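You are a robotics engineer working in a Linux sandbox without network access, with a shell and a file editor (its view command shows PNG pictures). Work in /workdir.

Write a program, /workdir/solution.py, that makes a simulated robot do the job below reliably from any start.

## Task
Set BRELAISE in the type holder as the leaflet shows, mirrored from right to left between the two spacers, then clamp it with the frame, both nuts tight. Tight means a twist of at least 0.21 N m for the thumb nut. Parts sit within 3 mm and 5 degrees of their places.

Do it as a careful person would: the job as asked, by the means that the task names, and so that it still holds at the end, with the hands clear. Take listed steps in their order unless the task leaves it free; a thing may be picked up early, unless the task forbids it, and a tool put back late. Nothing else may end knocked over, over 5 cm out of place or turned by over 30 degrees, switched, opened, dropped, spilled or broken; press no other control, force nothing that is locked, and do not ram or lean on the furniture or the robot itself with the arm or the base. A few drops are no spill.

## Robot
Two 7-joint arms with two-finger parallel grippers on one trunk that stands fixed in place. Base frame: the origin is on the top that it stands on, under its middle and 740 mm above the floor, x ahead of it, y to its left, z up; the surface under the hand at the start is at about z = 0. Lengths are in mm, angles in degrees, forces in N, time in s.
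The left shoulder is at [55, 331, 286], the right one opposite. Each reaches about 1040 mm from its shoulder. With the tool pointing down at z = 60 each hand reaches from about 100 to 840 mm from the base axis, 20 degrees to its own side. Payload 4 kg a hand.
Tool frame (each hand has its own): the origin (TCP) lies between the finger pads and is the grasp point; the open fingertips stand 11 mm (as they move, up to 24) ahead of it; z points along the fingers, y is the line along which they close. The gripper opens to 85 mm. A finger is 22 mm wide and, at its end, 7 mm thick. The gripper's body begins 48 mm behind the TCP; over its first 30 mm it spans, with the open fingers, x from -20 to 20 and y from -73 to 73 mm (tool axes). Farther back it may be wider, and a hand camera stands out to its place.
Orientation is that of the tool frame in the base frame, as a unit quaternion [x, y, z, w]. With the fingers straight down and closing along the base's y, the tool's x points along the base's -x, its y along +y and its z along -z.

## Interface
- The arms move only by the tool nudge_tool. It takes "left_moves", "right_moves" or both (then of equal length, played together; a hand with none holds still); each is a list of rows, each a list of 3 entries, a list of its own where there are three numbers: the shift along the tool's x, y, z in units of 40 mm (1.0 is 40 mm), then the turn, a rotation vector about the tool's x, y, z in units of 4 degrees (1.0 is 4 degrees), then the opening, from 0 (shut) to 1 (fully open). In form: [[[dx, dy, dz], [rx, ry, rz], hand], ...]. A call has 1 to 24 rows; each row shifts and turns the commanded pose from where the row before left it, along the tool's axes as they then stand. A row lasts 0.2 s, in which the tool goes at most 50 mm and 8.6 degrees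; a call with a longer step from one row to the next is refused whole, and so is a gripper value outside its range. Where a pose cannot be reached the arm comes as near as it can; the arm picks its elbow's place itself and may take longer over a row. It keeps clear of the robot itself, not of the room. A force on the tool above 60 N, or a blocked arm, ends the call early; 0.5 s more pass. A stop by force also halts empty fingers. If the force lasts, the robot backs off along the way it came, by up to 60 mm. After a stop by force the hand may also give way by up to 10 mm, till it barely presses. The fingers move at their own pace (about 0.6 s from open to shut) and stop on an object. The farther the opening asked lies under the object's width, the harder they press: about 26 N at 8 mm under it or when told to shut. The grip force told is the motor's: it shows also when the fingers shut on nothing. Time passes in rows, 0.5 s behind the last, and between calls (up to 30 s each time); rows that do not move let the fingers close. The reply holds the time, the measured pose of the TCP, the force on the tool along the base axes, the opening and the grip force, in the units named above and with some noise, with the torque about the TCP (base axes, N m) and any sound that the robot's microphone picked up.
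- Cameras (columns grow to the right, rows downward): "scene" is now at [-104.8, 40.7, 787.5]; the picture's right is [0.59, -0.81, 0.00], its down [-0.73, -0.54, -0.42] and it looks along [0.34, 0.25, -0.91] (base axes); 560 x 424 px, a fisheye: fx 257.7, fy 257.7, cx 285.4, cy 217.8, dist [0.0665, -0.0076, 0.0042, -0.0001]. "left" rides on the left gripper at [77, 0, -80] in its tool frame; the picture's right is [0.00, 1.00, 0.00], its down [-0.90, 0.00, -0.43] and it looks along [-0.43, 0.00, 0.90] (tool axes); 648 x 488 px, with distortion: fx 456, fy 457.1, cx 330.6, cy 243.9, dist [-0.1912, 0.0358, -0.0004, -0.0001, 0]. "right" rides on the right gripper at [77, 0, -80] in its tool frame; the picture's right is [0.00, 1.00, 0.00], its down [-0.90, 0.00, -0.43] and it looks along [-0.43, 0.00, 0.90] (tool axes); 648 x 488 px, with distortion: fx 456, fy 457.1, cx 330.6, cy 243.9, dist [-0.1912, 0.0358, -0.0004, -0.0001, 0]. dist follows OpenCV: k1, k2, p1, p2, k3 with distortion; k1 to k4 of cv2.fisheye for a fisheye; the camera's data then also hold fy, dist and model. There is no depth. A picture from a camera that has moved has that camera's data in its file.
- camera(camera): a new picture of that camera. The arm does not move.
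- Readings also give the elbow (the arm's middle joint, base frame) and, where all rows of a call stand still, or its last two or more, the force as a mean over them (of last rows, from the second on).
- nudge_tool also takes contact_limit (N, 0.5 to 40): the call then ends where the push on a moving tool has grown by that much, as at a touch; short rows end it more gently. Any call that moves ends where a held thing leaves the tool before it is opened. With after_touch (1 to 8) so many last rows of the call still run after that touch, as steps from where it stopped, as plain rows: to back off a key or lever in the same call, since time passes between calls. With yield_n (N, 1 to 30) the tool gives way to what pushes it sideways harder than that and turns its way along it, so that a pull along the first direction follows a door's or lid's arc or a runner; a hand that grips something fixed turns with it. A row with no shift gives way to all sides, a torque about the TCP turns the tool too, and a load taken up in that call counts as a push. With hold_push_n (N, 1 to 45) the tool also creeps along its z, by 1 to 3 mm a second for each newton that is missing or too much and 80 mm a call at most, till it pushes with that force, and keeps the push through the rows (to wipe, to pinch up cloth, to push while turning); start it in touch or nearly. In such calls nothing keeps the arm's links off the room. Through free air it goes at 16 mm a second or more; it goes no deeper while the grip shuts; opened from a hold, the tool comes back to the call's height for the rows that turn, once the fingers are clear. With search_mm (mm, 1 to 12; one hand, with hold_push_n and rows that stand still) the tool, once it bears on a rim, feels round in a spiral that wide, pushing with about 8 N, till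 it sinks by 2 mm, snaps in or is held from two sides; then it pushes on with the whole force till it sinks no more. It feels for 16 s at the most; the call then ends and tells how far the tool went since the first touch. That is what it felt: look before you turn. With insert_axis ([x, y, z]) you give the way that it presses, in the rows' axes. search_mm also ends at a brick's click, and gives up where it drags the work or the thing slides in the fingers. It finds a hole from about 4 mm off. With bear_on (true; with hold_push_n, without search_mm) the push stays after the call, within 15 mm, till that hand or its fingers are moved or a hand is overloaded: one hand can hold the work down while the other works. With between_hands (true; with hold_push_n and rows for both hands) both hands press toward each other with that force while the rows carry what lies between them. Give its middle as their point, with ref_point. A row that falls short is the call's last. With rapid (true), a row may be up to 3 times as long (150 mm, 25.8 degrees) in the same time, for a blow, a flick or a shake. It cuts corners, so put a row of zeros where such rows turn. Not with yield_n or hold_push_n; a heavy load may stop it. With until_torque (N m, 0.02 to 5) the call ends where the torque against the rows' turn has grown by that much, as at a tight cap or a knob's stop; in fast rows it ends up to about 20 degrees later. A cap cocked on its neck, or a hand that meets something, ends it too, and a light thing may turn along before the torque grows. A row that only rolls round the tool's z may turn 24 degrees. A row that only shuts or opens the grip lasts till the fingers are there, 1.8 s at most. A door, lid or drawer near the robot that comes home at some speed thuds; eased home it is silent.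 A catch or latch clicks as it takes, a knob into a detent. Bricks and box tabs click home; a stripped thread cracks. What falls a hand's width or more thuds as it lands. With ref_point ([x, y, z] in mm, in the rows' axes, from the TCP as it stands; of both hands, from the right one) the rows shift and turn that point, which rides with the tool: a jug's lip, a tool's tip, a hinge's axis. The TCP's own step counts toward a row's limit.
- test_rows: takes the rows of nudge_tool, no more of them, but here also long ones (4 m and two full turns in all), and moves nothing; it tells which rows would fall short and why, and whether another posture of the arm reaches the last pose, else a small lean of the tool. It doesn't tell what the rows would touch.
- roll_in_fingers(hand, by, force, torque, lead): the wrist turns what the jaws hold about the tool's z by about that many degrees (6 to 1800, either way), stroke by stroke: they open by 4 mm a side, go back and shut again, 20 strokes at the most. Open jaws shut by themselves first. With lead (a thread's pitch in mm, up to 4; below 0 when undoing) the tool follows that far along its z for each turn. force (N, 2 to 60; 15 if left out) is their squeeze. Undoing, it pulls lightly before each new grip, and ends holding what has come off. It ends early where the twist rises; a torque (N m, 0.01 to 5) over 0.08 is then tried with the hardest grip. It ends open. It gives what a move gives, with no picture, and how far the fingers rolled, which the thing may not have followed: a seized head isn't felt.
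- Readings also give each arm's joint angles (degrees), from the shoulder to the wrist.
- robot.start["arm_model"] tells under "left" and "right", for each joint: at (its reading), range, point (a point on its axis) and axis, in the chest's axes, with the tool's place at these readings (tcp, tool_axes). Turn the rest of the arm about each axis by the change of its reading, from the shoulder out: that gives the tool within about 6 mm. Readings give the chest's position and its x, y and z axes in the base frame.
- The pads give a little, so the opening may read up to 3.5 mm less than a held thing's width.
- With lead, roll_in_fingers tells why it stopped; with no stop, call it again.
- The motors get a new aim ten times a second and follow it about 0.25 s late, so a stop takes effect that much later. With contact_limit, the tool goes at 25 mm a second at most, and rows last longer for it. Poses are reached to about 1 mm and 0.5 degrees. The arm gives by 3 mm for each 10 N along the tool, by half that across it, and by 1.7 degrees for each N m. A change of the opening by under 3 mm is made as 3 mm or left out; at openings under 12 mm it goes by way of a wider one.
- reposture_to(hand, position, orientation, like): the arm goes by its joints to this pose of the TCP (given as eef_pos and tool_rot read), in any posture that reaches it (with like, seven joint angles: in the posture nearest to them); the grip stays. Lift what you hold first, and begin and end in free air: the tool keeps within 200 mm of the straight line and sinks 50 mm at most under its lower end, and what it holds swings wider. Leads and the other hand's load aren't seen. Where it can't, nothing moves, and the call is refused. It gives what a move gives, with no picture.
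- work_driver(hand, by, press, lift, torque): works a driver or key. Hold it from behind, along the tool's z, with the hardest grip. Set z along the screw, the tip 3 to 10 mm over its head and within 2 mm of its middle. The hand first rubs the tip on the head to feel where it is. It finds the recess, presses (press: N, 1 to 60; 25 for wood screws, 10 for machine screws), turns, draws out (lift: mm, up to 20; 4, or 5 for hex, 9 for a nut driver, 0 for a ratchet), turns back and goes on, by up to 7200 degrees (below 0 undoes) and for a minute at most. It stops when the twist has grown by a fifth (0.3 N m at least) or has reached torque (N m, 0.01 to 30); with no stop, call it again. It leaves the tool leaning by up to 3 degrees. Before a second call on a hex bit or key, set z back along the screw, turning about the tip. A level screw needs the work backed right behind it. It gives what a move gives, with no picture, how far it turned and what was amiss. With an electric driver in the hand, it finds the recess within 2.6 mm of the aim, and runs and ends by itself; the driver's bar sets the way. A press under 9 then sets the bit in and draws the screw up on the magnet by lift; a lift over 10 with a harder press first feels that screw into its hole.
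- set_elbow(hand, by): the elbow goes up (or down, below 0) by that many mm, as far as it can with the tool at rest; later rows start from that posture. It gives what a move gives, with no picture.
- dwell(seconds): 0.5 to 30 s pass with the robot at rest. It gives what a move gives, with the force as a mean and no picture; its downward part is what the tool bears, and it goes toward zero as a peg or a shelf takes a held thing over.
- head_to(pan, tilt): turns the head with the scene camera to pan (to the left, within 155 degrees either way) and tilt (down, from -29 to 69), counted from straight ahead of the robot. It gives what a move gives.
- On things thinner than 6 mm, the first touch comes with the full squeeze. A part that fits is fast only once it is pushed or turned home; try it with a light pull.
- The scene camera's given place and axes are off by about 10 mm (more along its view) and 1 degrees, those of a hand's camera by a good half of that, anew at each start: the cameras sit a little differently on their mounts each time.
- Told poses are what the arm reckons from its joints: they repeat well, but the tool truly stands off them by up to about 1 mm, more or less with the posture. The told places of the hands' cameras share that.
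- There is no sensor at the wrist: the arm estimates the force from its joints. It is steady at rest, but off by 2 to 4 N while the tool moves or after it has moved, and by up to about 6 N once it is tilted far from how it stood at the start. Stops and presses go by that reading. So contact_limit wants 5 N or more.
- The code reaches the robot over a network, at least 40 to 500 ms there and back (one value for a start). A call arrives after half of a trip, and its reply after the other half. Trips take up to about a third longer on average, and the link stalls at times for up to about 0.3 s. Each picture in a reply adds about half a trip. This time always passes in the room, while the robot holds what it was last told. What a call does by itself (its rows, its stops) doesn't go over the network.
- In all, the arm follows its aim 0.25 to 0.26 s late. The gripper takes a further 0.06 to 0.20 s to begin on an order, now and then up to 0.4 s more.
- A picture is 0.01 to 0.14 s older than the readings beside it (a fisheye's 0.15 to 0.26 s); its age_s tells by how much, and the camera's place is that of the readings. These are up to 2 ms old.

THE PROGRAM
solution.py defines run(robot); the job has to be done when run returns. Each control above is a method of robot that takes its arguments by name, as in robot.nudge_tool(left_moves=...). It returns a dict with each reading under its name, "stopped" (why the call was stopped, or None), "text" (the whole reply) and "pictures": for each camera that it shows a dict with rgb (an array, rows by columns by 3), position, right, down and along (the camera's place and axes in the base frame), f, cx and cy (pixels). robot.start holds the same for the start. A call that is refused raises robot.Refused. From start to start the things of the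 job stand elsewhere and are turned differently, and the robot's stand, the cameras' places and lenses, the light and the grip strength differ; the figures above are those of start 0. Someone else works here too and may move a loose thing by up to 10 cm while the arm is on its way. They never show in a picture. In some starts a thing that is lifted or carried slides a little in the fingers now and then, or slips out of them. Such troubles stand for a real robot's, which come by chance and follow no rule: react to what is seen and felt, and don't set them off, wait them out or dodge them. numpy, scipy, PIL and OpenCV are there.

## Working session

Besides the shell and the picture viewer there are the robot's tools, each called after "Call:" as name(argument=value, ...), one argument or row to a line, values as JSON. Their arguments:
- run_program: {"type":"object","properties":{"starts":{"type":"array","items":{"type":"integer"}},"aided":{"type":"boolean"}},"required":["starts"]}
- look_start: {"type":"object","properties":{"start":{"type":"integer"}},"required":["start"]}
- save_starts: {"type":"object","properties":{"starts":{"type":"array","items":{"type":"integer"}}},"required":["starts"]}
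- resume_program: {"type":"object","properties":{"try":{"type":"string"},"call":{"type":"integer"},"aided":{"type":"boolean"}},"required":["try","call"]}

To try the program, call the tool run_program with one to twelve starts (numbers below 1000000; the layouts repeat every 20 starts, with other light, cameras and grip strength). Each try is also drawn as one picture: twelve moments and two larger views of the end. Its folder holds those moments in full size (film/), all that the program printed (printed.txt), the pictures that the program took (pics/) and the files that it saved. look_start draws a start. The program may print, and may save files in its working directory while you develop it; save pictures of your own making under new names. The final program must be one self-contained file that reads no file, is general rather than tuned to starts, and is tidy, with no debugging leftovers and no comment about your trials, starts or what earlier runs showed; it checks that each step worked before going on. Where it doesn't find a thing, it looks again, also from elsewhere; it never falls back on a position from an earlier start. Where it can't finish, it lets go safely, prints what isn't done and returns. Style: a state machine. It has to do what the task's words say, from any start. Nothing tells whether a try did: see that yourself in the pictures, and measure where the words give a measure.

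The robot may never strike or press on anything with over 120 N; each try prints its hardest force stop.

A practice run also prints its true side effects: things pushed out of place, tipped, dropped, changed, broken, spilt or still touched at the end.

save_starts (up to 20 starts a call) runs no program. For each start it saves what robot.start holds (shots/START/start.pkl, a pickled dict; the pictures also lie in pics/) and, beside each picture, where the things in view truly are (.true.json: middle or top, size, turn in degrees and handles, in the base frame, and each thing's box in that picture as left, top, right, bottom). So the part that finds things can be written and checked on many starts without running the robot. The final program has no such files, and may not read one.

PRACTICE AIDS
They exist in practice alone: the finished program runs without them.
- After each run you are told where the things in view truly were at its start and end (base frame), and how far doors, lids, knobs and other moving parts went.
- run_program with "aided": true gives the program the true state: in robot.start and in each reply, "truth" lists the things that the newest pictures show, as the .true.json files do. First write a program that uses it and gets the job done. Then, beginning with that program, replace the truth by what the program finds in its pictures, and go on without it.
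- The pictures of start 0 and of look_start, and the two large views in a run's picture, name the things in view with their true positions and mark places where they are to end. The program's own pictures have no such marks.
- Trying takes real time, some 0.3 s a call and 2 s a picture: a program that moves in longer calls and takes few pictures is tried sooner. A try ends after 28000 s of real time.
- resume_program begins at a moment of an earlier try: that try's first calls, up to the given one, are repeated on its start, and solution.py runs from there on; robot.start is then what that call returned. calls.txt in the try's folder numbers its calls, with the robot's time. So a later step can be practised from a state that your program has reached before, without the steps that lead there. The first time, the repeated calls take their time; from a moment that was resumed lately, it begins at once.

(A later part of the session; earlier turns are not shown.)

```bash
cd /workdir/dev; wc p*.py; cat build.sh; ls /workdir
```

```text
    15     63    465 p0_head.py
   113    474   3661 p1_geom.py
   277   1709  13773 p2_arm.py
   295   1999  14984 p3_cam.py
   194   1183   8635 p4_things.py
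   338   2092  17457 p5_see.py
   294   1774  15697 p6_bench.py
   294   1974  15504 p7_plan.py
   211   1093   9862 p8_hands.py
   353   1540  15495 p9_job.py
  2384  13901 115533 total
#!/bin/bash
# build.sh [dbg]
cd /workdir/dev
cat p0_head.py p1_geom.py p2_arm.py p3_cam.py p4_things.py p5_see.py p6_bench.py p7_plan.py p8_hands.py p9_job.py > /tmp/sol.py
if [ "$1" != "" ]; then cat dbg.py dbg2.py >> /tmp/sol.py; [ "$2" != "" ] && cat $2 >> /tmp/sol.py; fi
python -m py_compile /tmp/sol.py && cp /tmp/sol.py ../solution.py && wc -l ../solution.py
dev
dev_bak1
pics
runs
shots
solution.py
start0
```

```bash
cd /workdir/dev; cat p0_head.py p1_geom.py p3_cam.py p4_things.py
```

```text
"""Set BRELAISE in the foil type holder, clamp it with the frame and tighten both thumb nuts."""

from collections import Counter
from dataclasses import dataclass, replace
from enum import Enum, auto
from functools import cached_property, lru_cache
from itertools import product
from operator import itemgetter

import cv2
import numpy as np
from numpy.linalg import inv, norm
from scipy.spatial.distance import cdist
from scipy.spatial.transform import Rotation

# ---------------------------------------------------------------------------------------------
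# Poses (4 x 4 matrices, mm and degrees)
# ---------------------------------------------------------------------------------------------

X, Y, Z = 0, 1, 2


def turn(axis, degrees):
    """Pose, or array of poses, turned about one axis."""
    angle = np.radians(np.asarray(degrees, float))
    out = np.zeros(angle.shape + (4, 4))
    i, j = (axis + 1) % 3, (axis + 2) % 3
    out[..., axis, axis] = out[..., 3, 3] = 1
    out[..., i, i] = out[..., j, j] = np.cos(angle)
    out[..., j, i] = np.sin(angle)
    out[..., i, j] = -np.sin(angle)
    return out


def shift(x=0.0, y=0.0, z=0.0):
    out = np.eye(4)
    out[:3, 3] = x, y, z
    return out


def pose(rotation, position):
    out = shift(*position)
    out[:3, :3] = rotation
    return out


def flat(x, y, z, yaw):
    return shift(x, y, z) @ turn(Z, yaw)


def twist(step):
    """Pose from a shift and a rotation vector, six numbers in all."""
    return pose(cv2.Rodrigues(np.radians(step[3:6]))[0], step[:3])


def untwist(matrix):
    return np.r_[matrix[:3, 3], Rotation.from_matrix(matrix[:3, :3]).as_rotvec(degrees=True)]


def apply(matrix, points):
    return np.asarray(points, float) @ np.swapaxes(matrix[..., :3, :3], -1, -2) + matrix[..., None, :3, 3]


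def yaw_of(matrix):
    return np.degrees(np.arctan2(matrix[1, 0], matrix[0, 0]))


def wrap(degrees, period=360):
    return (degrees + period / 2) % period - period / 2


def gap(a, b):
    """Distance and angle between two poses."""
    step = untwist(inv(a) @ b)
    return norm(step[:3]), norm(step[3:])


def apart(a, b):
    """Distance between two poses as seen from above."""
    return norm(a[:2, 3] - b[:2, 3])


def between(a, b, count):
    """Evenly spaced poses on the straight way from a (left out) to b."""
    step = untwist(inv(a) @ b)
    return [a @ twist(step * k / count) for k in range(1, count + 1)]


def to_segment(points, a, b):
    along = np.clip(((points - a) * (b - a)).sum(-1) / np.maximum(((b - a) ** 2).sum(-1), 1e-9), 0, 1)
    return norm(points - a - along[..., None] * (b - a), axis=-1)


DOWN = turn(Y, 180)


class Boxes:
    """Oriented boxes, each given as the pose of its middle and its size."""

    def __init__(self, boxes):
        self.inverse = inv(np.array([middle for middle, _ in boxes]))
        self.middle = np.array([middle[:3, 3] for middle, _ in boxes])
        self.half = np.array([size for _, size in boxes], float) / 2

    def distance(self, points, within=80.0):
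        """Distance of each point from the nearest box, told up to `within`."""
        out = np.full(len(points), within)
        near = cdist(self.middle, points) < (norm(self.half, axis=1) + within)[:, None]
        box, point = np.nonzero(near)
        local = np.einsum("nij,nj->ni", self.inverse[box, :3, :3], points[point]) + self.inverse[box, :3, 3]
        beyond = np.abs(local) - self.half[box]
        np.minimum.at(out, point, norm(np.maximum(beyond, 0), axis=1) + np.minimum(beyond.max(1), 0))
        return out

    def hides(self, points, eye):
        """Whether a box lies between each point and the eye."""
        start = apply(self.inverse, points)
        way = apply(self.inverse, [eye]) - start + 1e-9
        half = self.half[:, None] - 0.35
        a, b = (-half - start) / way, (half - start) / way
        return (np.maximum(np.minimum(a, b).max(-1), 0) < np.minimum(np.maximum(a, b).min(-1), 1)).any(0)


def corners_of(boxes):
    return np.vstack([apply(middle, list(product(*[(-side / 2, side / 2) for side in size])))
                      for middle, size in boxes])


# ---------------------------------------------------------------------------------------------
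# Cameras and the fitting of shapes to edges
# ---------------------------------------------------------------------------------------------

# Hue, its reach to either side, least saturation and least value, with the table as white.
COLOURS = {"red": (3, 11, 0.5, 0.5), "orange": (27, 7, 0.45, 0.4), "brass": (50, 35, 0.3, 0.08),
           "blue": (215, 13, 0.3, 0.12), "pink": (-11, 10, 0.24, 0.4), "mat": (183, 18, 0.2, 0.2)}


def told_pose(picture):
    left, _, right = np.linalg.svd(np.stack([picture["right"], picture["down"], picture["along"]], 1))
    return pose(left @ right, picture["position"])


class View:
    """A picture with the camera's pose; `tool` is the pose of the hand that took it.

    `white` is the colour in which this camera shows the bare table.
    """

    def __init__(self, picture, camera, tool=None, white=(180, 180, 180)):
        self.picture, self.rgb = picture, np.ascontiguousarray(picture["rgb"])
        self.camera, self.tool, self.white = camera, tool, np.float32(white)
        self.focal = np.array([picture["f"], picture.get("fy", picture["f"])], float)
        self.centre = np.array([picture["cx"], picture["cy"]], float)
        self.fisheye = picture.get("model") == "fisheye"
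        self.bend = np.r_[picture.get("dist", []), np.zeros(5)][:5]
        self.tone = cv2.GaussianBlur(255 * (self.rgb.astype(np.float32) / 255) ** 0.7, (0, 0), 0.6)
        self.hidden = np.ones(self.rgb.shape[:2], np.uint8)
        self.hidden[3:-3, 3:-3] = 0

    @property
    def eye(self):
        return self.camera[:3, 3]

    @cached_property
    def balanced(self):
        return cv2.GaussianBlur(self.rgb / self.white, (0, 0), 0.8)

    @cached_property
    def colours(self):
        """Masks of the colours by which the things are told apart."""
        hue, saturation, value = np.moveaxis(cv2.cvtColor(self.balanced, cv2.COLOR_RGB2HSV), -1, 0)
        masks = {name: (np.abs(wrap(hue - middle)) < reach) & (saturation > pale) & (value > dark)
                 for name, (middle, reach, pale, dark) in COLOURS.items()}
        masks["table"] = (saturation < 0.07) & (np.abs(value - 0.95) < 0.3)
        masks["black"] = (saturation < 0.3) & (value < 0.65)
        return {name: mask & (self.hidden == 0) for name, mask in masks.items()}

    @cached_property
    def steps(self):
        """For eight directions, how plainly each pixel shows an edge across it, from 0 to 1."""
        dx, dy = (cv2.Sobel(self.tone, -1, *order, scale=1 / 8) for order in ((1, 0), (0, 1)))
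        xx, xy, yy = (cv2.GaussianBlur(part.mean(2), (0, 0), 0.8) for part in (dx * dx, dx * dy, dy * dy))
        strength = np.sqrt(np.maximum([xx * np.cos(a) ** 2 + xy * np.sin(2 * a) + yy * np.sin(a) ** 2
                                       for a in np.arange(8) * np.pi / 8], 0))
        excess = np.maximum(strength - 1.6 * np.roll(strength, 4, 0) - 0.3, 0)
        return (excess / (excess + 2.5)).astype(np.float32)

    def only(self, colour):
        """The same view, showing nothing but where this colour is."""
        mask = np.uint8(self.colours[colour])[..., None] * np.uint8([120, 120, 120])
        view = View(dict(self.picture, rgb=cv2.GaussianBlur(mask, (0, 0), 1)), self.camera, self.tool)
        view.hidden = cv2.dilate(self.hidden, np.ones((7, 7), np.uint8))
        return view

    def scale(self, point):
        """Pixels for each millimetre near a point."""
        depth = norm(point - self.eye) if self.fisheye else (point - self.eye) @ self.camera[:3, 2]
        return self.focal[0] / max(depth, 30)

    def project(self, points):
        """Pixels of points; those behind or far beside the camera land outside the picture."""
        local = (np.asarray(points, float) - self.eye) @ self.camera[:3, :3]
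        side = np.maximum(norm(local[..., :2], axis=-1), 1e-6)
        angle = np.arctan2(side, local[..., 2])
        k = self.bend
        if self.fisheye:
            square = angle ** 2
            scale = angle * (1 + square * (k[0] + square * (k[1] + square * (k[2] + square * k[3])))) / side
            plane = local[..., :2] * scale[..., None]
        else:
            x, y = np.moveaxis(local[..., :2] * (np.tan(np.minimum(angle, 1.0)) / side)[..., None], -1, 0)
            square = x * x + y * y
            scale = 1 + square * (k[0] + square * (k[1] + square * k[4]))
            plane = np.stack([x * scale + 2 * k[2] * x * y + k[3] * (square + 2 * x * x),
                              y * scale + 2 * k[3] * x * y + k[2] * (square + 2 * y * y)], -1)
        return plane * self.focal + self.centre

    def rays(self, pixels):
        """Directions in the base frame that pixels look along."""
        matrix = np.array([[self.focal[0], 0, self.centre[0]], [0, self.focal[1], self.centre[1]], [0, 0, 1]])
        pixels = np.asarray(pixels, float).reshape(-1, 1, 2)
        if self.fisheye:
            plane = cv2.fisheye.undistortPoints(pixels, matrix, self.bend[:4])[:, 0]
        else:
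            rounds = (cv2.TERM_CRITERIA_COUNT, 20, 0)
            plane = cv2.undistortPointsIter(pixels, matrix, self.bend, None, None, rounds)[:, 0]
        return np.c_[plane, np.ones(len(plane))] @ self.camera[:3, :3].T

    def ground(self, pixels, height):
        """Where the rays of pixels meet a level plane."""
        rays = self.rays(pixels)
        return self.eye + rays * ((height - self.eye[2]) / np.minimum(rays[:, 2], -1e-3))[:, None]

    def at(self, image, pixels):
        """The values of an image, or of a stack of images, at the nearest pixels."""
        column, row = np.moveaxis(np.rint(pixels).astype(int), -1, 0)
        return image[..., np.clip(row, 0, image.shape[-2] - 1), np.clip(column, 0, image.shape[-1] - 1)]

    def shows(self, pixels):
        """Whether pixels lie in the picture and aren't hidden by the robot."""
        return self.at(self.hidden, pixels) == 0

    def cover(self, corners, grow=0, mask=None):
        """Mark the outline of a convex body in a mask."""
        mask = np.zeros_like(self.hidden) if mask is None else mask
        hull = cv2.convexHull(np.rint(self.project(corners)).astype(np.int32))
        cv2.fillConvexPoly(mask, hull, 1)
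        return cv2.polylines(mask, [hull], True, 1, 2 * int(grow) + 1)

    def hide(self, corners, grow=3):
        self.cover(corners, grow, self.hidden)

    def hide_capsules(self, capsules):
        ball = np.array([p for p in product((-1, 0, 1), repeat=3) if any(p)], float)
        ball /= norm(ball, axis=1)[:, None]
        for a, b, radius in capsules:
            stops = np.linspace(a, b, int(norm(b - a) / 60) + 2)
            for pair in zip(stops, stops[1:]):
                if (np.array(pair) - self.eye).dot(self.camera[:3, 2]).min() > radius:
                    self.hide(np.vstack([end + 1.05 * radius * ball for end in pair]))


def sample(image, pixels):
    """Values of an image at pixels (..., 2), interpolated."""
    rows, columns = image.shape[:2]
    x = np.clip(pixels[..., 0], 0, columns - 1.001)
    y = np.clip(pixels[..., 1], 0, rows - 1.001)
    i, j = y.astype(int), x.astype(int)
    u, v = (x - j).astype(np.float32), (y - i).astype(np.float32)
    if image.ndim == 3:
        u, v = u[..., None], v[..., None]
    return (image[i, j] * (1 - u) + image[i, j + 1] * u) * (1 - v) + (image[i + 1, j] * (1 - u) + image[i + 1, j + 1] * u) * v


def edge(a, b, spacing, trim=1.0):
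    """Points along a straight edge, each with the edge's direction: rows of six numbers."""
    a, b = np.array(a, float), np.array(b, float)
    length = norm(b - a)
    direction = (b - a) / length
    at = np.linspace(trim, length - trim, max(2, int(length / spacing)))[:, None]
    return np.c_[a + at * direction, np.tile(direction, (len(at), 1))]


def outline(length, width, z, spacing, trim=1.5):
    corners = [(x * length / 2, y * width / 2, z) for x, y in ((-1, -1), (1, -1), (1, 1), (-1, 1))]
    return np.vstack([edge(corners[k - 1], corners[k], spacing, trim) for k in range(4)])


def ring(x, z, radius, count):
    angle = np.arange(count) * 2 * np.pi / count
    cos, sin = np.cos(angle), np.sin(angle)
    return np.c_[x + radius * cos, radius * sin, z + 0 * cos, -sin, cos, 0 * cos]


def placed(matrix, edges):
    return np.c_[apply(matrix, edges[:, :3]), edges[:, 3:6] @ matrix[:3, :3].T]


def find_edges(view, edges, reach):
    """For each edge point, the sharpest step in the picture within `reach` pixels across it."""
    pixels = view.project(edges[:, :3])
    along = view.project(edges[:, :3] + 0.1 * edges[:, 3:6]) - pixels
    along /= np.maximum(norm(along, axis=1), 1e-9)[:, None]
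    across = along[:, ::-1] * [1, -1]
    offsets = np.arange(-reach - 1, reach + 1.01, 0.5)
    line = pixels[:, None] + across[:, None] * offsets[:, None]
    profile = sum(sample(view.tone, line + k * along[:, None]) for k in (-1.2, 0, 1.2)) / 3
    step = np.sqrt(((profile[:, 3:] - profile[:, :-3]) ** 2).mean(-1))
    offsets = offsets[3:] - 0.75
    best = (step * (1 - 0.4 * (offsets / reach) ** 2)).argmax(1)
    inner = np.clip(best, 1, len(offsets) - 2)
    before, peak, after = (step[np.arange(len(step)), inner + k] for k in (-1, 0, 1))
    offset = offsets[inner] + 0.25 * np.clip((before - after) / np.minimum(before - 2 * peak + after, -1e-6), -2, 2)
    return pixels + across * offset[:, None], across, np.where(best == inner, peak, 0)


@dataclass
class Fit:
    values: np.ndarray
    matched: float      # share of the edge points in view that lie on an edge of the picture
    shown: int          # number of edge points in view
    spread: np.ndarray  # standard deviation of the values


def fit_edges(model, prior, reaches, least_step=4.0, start=None):
    """Fit values so that the edges of model(values), a list of (view, edges), meet those pictured.

    The values are expected near zero, with the standard deviations in `prior`.
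    """
    prior = np.asarray(prior, float)
    values = np.zeros(len(prior)) if start is None else np.array(start, float)

    def pixels(at):
        return np.vstack([view.project(edges[:, :3]) for view, edges in model(at)])

    for reach in reaches:
        found = [(*find_edges(view, edges, reach), view.shows(view.project(edges[:, :3])))
                 for view, edges in model(values)]
        target, across, step, shown = (np.concatenate(column) for column in zip(*found))
        trust = shown * (step > least_step) * np.minimum(step / (3 * least_step), 1)
        here = pixels(values)
        slope = np.stack([((pixels(values + 0.01 * unit) - here) * across).sum(1) / 0.01
                          for unit in np.eye(len(values))], 1)
        miss, change = ((here - target) * across).sum(1), np.zeros(len(values))
        for scale in (reach, reach / 2, reach / 4, reach / 4):
            weight = trust / (1 + ((miss + slope @ change) / scale) ** 2) / 0.5 ** 2
            normal = slope.T @ (slope * weight[:, None]) + np.diag(prior ** -2)
            change = -np.linalg.solve(normal, slope.T @ (weight * miss) + values / prior ** 2)
        values = values + change
    on_edge = (trust > 0) & (np.abs(miss + slope @ change) < 0.8)
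    return Fit(values, on_edge.sum() / max(shown.sum(), 1), int(shown.sum()), np.sqrt(np.diag(inv(normal))))


def pad_edges(opening):
    """The edges of both finger pads that the hand's camera sees, in the tool frame."""
    pad = np.vstack([edge((-11, 0, -34), (-11, 0, -5), 1.2), edge((-6, 0, 0), (6, 0, 0), 0.9, 0.3),
                     edge((11, 1.43, -35), (11, 1.43, -5), 1.2), edge((10.05, 0, -2.1), (10.05, 6, -2.1), 0.8, 0.7),
                     edge((11, 1.4, -37.5), (11, 6.4, -37.5), 1.0)])
    pad += [0, opening / 2, fingertip(opening), 0, 0, 0]
    return np.vstack([pad, pad * [1, -1, 1, 1, -1, 1]])


class HandCamera:
    """A hand's camera, whose true place on its mount is found from pictures of the fingers."""

    def __init__(self, picture, tool):
        told = inv(tool) @ told_pose(picture)
        tilt = np.degrees(np.arctan2(-told[0, 2], told[2, 2]))
        self.told = shift(*told[:3, 3]) @ turn(Y, -tilt) @ turn(Z, 90)
        self.mount = self.told
        self.calibrated = False
        self.white = (180, 180, 180)

    def view(self, picture, tool, opening):
        """The picture's own axes are finer than the tool's reading, so they give the hand's turn."""
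        tool = pose((told_pose(picture) @ inv(self.told))[:3, :3], tool[:3, 3])
        view = View(picture, tool @ self.mount, tool, self.white)
        half, tip = opening / 2, fingertip(opening)
        for side in (-1, 1):
            for x, y, z in ((11, (0, 6.5), (0, -38)), (7.5, (6, 14), (-5, -45)), (20, (-2, 38), (-35, -55))):
                corners = [(a, side * (half + b), tip + c) for a, b, c in product((-x, x), y, z)]
                view.hide(apply(tool, corners), 3 if self.calibrated else 30)
        return view

    def calibrate(self, shots):
        """Fit the mount to (picture, opening) pairs taken over bare table. Returns the share matched."""
        views = [View(picture, self.told) for picture, _ in shots]
        offsets = np.array(list(product(np.arange(-24, 25, 1.5), np.arange(-18, 19), np.arange(-36, 37, 3))))
        contrast = 0
        for view, (_, opening) in zip(views, shots):
            shade = np.log(cv2.GaussianBlur(view.tone.mean(2), (0, 0), 2) + 5)
            inside, outside = view.at(shade, view.project(finger_probes(opening)[:, None] - offsets[:, None]))
            contrast = contrast + (outside - inside).mean(1)
        start = shift(*offsets[contrast.argmax()]) @ self.told

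        def model(values):
            for view in views:
                view.camera = start @ twist(values)
            return [(view, pad_edges(opening + extra)) for view, (_, opening), extra in zip(views, shots, values[6:])]

        fit = fit_edges(model, [10] * 3 + [2] * 3 + [0.15] * len(shots), (9, 6, 4, 2.5, 1.5, 1.5), 8)
        if fit.matched > 0.8:
            self.mount, self.calibrated = start @ twist(fit.values), True
            self.white = table_colour(views[0].rgb[60:300, 160:480].reshape(-1, 3))
        return self.calibrated


def table_colour(pixels):
    """The table's colour, from pixels that mostly show it."""
    pixels = pixels.astype(float)
    pale = np.ptp(pixels, axis=1) < 0.25 * pixels.max(1)
    bright = pixels[:, 1] >= np.median(pixels[:, 1])
    return np.median(pixels[pale & bright] if (pale & bright).any() else pixels, 0)


def finger_probes(opening):
    """Points just inside and just outside the outline of the pads' dark faces."""
    inside = [(-9, 0, z) for z in (-8, -16, -24)] + [(x, 0, -2) for x in (-4, 0, 4, 7)]
    outside = [(-11, -1.5, z) for z in (-8, -16, -24)] + [(x, -1, 1) for x in (-4, 0, 4)] + [(11, 1, 2)]
    probes = np.array([inside, outside]) + [0, opening / 2, fingertip(opening)]
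    return np.concatenate([probes, probes * [1, -1, 1]], 1)


# ---------------------------------------------------------------------------------------------
# The things of the job. Each has its origin under its middle, x to the right and z up; y points
# to the top of a letter and along the holder's handle.
# ---------------------------------------------------------------------------------------------

WORD = "BRELAISE"
FOOT, HEAD = 30.0, 24.0                     # lengths of a block below and above its shoulders
SHOULDER, FACE, RELIEF = 9.0, 20.0, 23.0    # heights on a block
STROKE = 3.2
END_LEAN = 98                               # a block that lies on its end is turned by this
CHANNEL_LENGTH, CHANNEL_WIDTH, CHANNEL_FLOOR, HOLDER_TOP = 167.6, 31.0, 16.2, 25.4
STUD_PLACE, STUD_TOP = 106.0, 44.0
HANDLE_PLACE, HANDLE_HEIGHT = 85.5, 20.0
FRAME_THICKNESS, NUT_HEIGHT, NUT_RADIUS = 6.0, 15.0, 14.0
TRAY_FLOOR, FRAME_REST = 4.0, 16.0


def arc(x, y, wide, high, first, last):
    angle = np.radians(np.linspace(first, last, 13))
    return list(zip(x + wide * np.cos(angle), y + high * np.sin(angle)))


def bowl(stem, top, bottom, wide):
    return [(stem, top), *arc(0, (top + bottom) / 2, wide, (top - bottom) / 2, 90, -90), (stem, bottom)]


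# The width of each block, and the middle lines of its letter as it prints.
GLYPHS = {
    "A": (21, [[(-7.5, -8), (0, 8), (7.5, -8)], [(-4.5, -3.2), (4.5, -3.2)]]),
    "B": (18, [[(-6, -8), (-6, 8)], bowl(-6, 8, 0.3, 5.1), bowl(-6, 0.3, -8, 6)]),
    "E": (17, [[(5.5, 8), (-5.5, 8), (-5.5, -8), (5.5, -8)], [(-5.5, 0.3), (3.3, 0.3)]]),
    "I": (12, [[(0, 8), (0, -8)], [(-3, 8), (3, 8)], [(-3, -8), (3, -8)]]),
    "L": (16, [[(-5, 8), (-5, -8), (5, -8)]]),
    "P": (18, [[(-6, -8), (-6, 8)], bowl(-6, 8, -1, 5.2)]),
    "R": (19, [[(-6.5, -8), (-6.5, 8)], bowl(-6.5, 8, -0.3, 5.6), [(0, -0.3), (6.5, -8)]]),
    "S": (18, [arc(0, 4, 5.76, 4, 25, 270), arc(0, -4, 5.76, 4, 90, -155)]),
    "T": (20, [[(0, 8), (0, -8)], [(-6.8, 8), (6.8, 8)]]),
}


@dataclass(frozen=True, eq=False)
class Shape:
    name: str
    boxes: list         # poses and sizes of the boxes that make it up
    edges: np.ndarray
    period: int = 360   # it looks the same when turned by this about its z
    width: float = 0.0

    @cached_property
    def solid(self):
        return Boxes(self.boxes)

    @cached_property
    def corners(self):
        return corners_of(self.boxes)

    @cached_property
    def middle(self):
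        return (self.corners.min(0) + self.corners.max(0)) / 2

    def lying(self, rotation):
        """Its pose when it lies turned like this, with its middle above the origin."""
        turned = rotation @ shift(*-self.middle)
        return shift(z=-apply(turned, self.corners)[:, 2].min()) @ turned


def slab(length, width, bottom, top, x=0.0, y=0.0):
    return shift(x, y, (bottom + top) / 2), (length, width, top - bottom)


def walls(length, width, inner_length, inner_width, bottom, top):
    """Four boxes round an opening."""
    end, side = (length - inner_length) / 2, (width - inner_width) / 2
    return ([slab(end, width, bottom, top, x=k * (length - end) / 2) for k in (-1, 1)]
            + [slab(length, side, bottom, top, y=k * (width - side) / 2) for k in (-1, 1)])


@lru_cache(None)
def glyph_image(letter):
    """The mirrored letter as seen from above: 10 pixels a millimetre, rows along y, 401 a side."""
    x, y = np.meshgrid(*[np.arange(-200, 201) / 10] * 2)
    near = (np.abs(x) < 11) & (np.abs(y) < 11)
    points = np.c_[-x[near], y[near]]
    away = np.min([to_segment(points, np.array(a), np.array(b))
                   for line in GLYPHS[letter][1] for a, b in zip(line, line[1:])], 0)
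    image = np.zeros(x.shape, np.float32)
    image[near] = away < STROKE / 2
    return image


def glyph_edges(letter):
    edges = []
    for contour in cv2.findContours(glyph_image(letter).astype(np.uint8), cv2.RETR_LIST, cv2.CHAIN_APPROX_NONE)[0]:
        points = 0.99 * (contour[:, 0] / 10 - 20)
        along = np.roll(points, -5, 0) - np.roll(points, 5, 0)
        rows = np.c_[points, np.full(len(points), RELIEF - 0.15), along / norm(along, axis=1)[:, None], 0 * along[:, 0]]
        edges.append(rows[::16])
    return np.vstack(edges)


def block_shape(name, width, period=360):
    """A block's edges are bevelled, so they show a little inside its boxes."""
    half = [(FOOT / 2, 0.5), (FOOT / 2, SHOULDER - 0.2), (HEAD / 2, SHOULDER + 0.3), (HEAD / 2, FACE)]
    profile, side = half + [(-y, z) for y, z in reversed(half)], width / 2 - 0.1
    edges = [edge((-side, y, z), (side, y, z), 2) for y, z in profile]
    edges += [edge((x, *a), (x, *b), 2) for x in (-side, side)
              for a, b in zip(profile, profile[1:] + profile[:1]) if abs(a[0] - b[0]) + abs(a[1] - b[1]) > 4]
    boxes = [slab(width, FOOT, 0, SHOULDER), slab(width, HEAD, 0, FACE)]
    if name != "spacer":
        boxes.append(slab(width - 3, 19, 0, RELIEF))
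    if name in GLYPHS:
        edges.append(glyph_edges(name))
    return Shape(name, boxes, np.vstack(edges), period, width)


def tray_shape(name, length, width, height):
    boxes = [slab(length, width, 0, TRAY_FLOOR)] + walls(length, width, length - 7, width - 7, 0, height)
    edges = [outline(length, width, z, 7, 14) for z in (1, height - 0.3)]
    return Shape(name, boxes, np.vstack(edges), 180)


def holder_shape():
    boxes = [slab(250, 78, 0, 8), slab(244, 46, 0, CHANNEL_FLOOR), slab(8, 32, 16, 24, y=38), slab(22, 68, 9, 31, y=HANDLE_PLACE)]
    boxes += walls(244, 46, CHANNEL_LENGTH, CHANNEL_WIDTH, 0, HOLDER_TOP)
    boxes += [slab(6, 6, 0, STUD_TOP, x=x) for x in (-STUD_PLACE, STUD_PLACE)]
    edges = [outline(251, 77.3, 7.7, 7, 5), outline(243.6, 46, HOLDER_TOP, 4, 3), outline(244, 46, 8, 12, 5),
             outline(CHANNEL_LENGTH, CHANNEL_WIDTH, HOLDER_TOP, 2.5)]
    edges += [edge((x, 62, HANDLE_HEIGHT), (x, 104, HANDLE_HEIGHT), 4) for x in (-11.2, 11.2)]
    edges += [ring(x, STUD_TOP, 2, 10) for x in (-STUD_PLACE, STUD_PLACE)]
    return Shape("holder", boxes, np.vstack(edges))


def frame_shape():
    edges = [outline(244, 50, FRAME_THICKNESS, 4), outline(169, 26.3, FRAME_THICKNESS, 3), outline(244, 50, 0, 6)]
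    edges += [ring(x, FRAME_THICKNESS, 3.75, 10) for x in (-STUD_PLACE, STUD_PLACE)]
    return Shape("frame", walls(244, 50, 169, 26.3, 0, FRAME_THICKNESS), np.vstack(edges), 180)


def nut_shape():
    middle, size = slab(1.96 * NUT_RADIUS, 0.39 * NUT_RADIUS, 0, NUT_HEIGHT)
    edges = [ring(0, NUT_HEIGHT, NUT_RADIUS, 48), ring(0, 0, NUT_RADIUS, 32), ring(0, NUT_HEIGHT, 3.15, 12)]
    return Shape("nut", [(turn(Z, 22.5 * k) @ middle, size) for k in range(8)], np.vstack(edges), 1)


def leaflet_shape():
    board = shift(y=-96, z=3) @ turn(X, 61) @ shift(y=148.5)
    boxes = [(board @ shift(z=-40), (420, 297, 80)), slab(420, 100, 0, 200, y=50)]
    return Shape("leaflet", boxes, placed(board, outline(420, 297, 0, 12, 6)))


LETTERS = {name: block_shape(name, width, 180 if name in "IS" else 360) for name, (width, _) in GLYPHS.items()}
SPACER = block_shape("spacer", 14, 180)
UNREAD = [block_shape("block", width, 180) for width in (12.5, 17, 20.5)]
HOLDER, FRAME, NUT, LEAFLET = holder_shape(), frame_shape(), nut_shape(), leaflet_shape()
TYPE_TRAY, CLAMP_TRAY = tray_shape("type tray", 200, 190, 11), tray_shape("clamp tray", 270, 150, 16)
CLOTH_TRAY = Shape("cloth tray", [slab(190, 210, 0, 40), slab(150, 170, 0, 50)],
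                   np.vstack([outline(189.5, 209.5, 39.8, 7, 20), outline(184, 204, 39.8, 7, 20)]), 180)
ROW = [SPACER, *(LETTERS[name] for name in WORD), SPACER]


@dataclass(eq=False)
class Thing:
    shape: Shape
    pose: np.ndarray
    doubt: float = 0.0      # how far it may stand from that pose

    def boxes(self, grow=0.0):
        return [(self.pose @ middle, np.add(size, 2 * grow)) for middle, size in self.shape.boxes]

    def corners(self):
        return apply(self.pose, self.shape.corners)

    def middle(self):
        return apply(self.pose, [self.shape.middle])[0]

    def upright(self):
        return self.pose[2, 2] > 0.95


def name_of(shape):
    return f"letter {shape.name}" if shape.name in LETTERS else shape.name


def place_of(step):
    """The pose on the holder of the part for this step: the row from right to left, the frame, the nuts."""
    if step < len(ROW):
        right = CHANNEL_LENGTH / 2 - sum(shape.width for shape in ROW[:step])
        return Thing(ROW[step], shift(right - ROW[step].width / 2, 0, CHANNEL_FLOOR))
    if step == len(ROW):
        return Thing(FRAME, shift(z=HOLDER_TOP))
    side = 1 if step == len(ROW) + 1 else -1
    return Thing(NUT, shift(side * STUD_PLACE, 0, HOLDER_TOP + FRAME_THICKNESS))
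```

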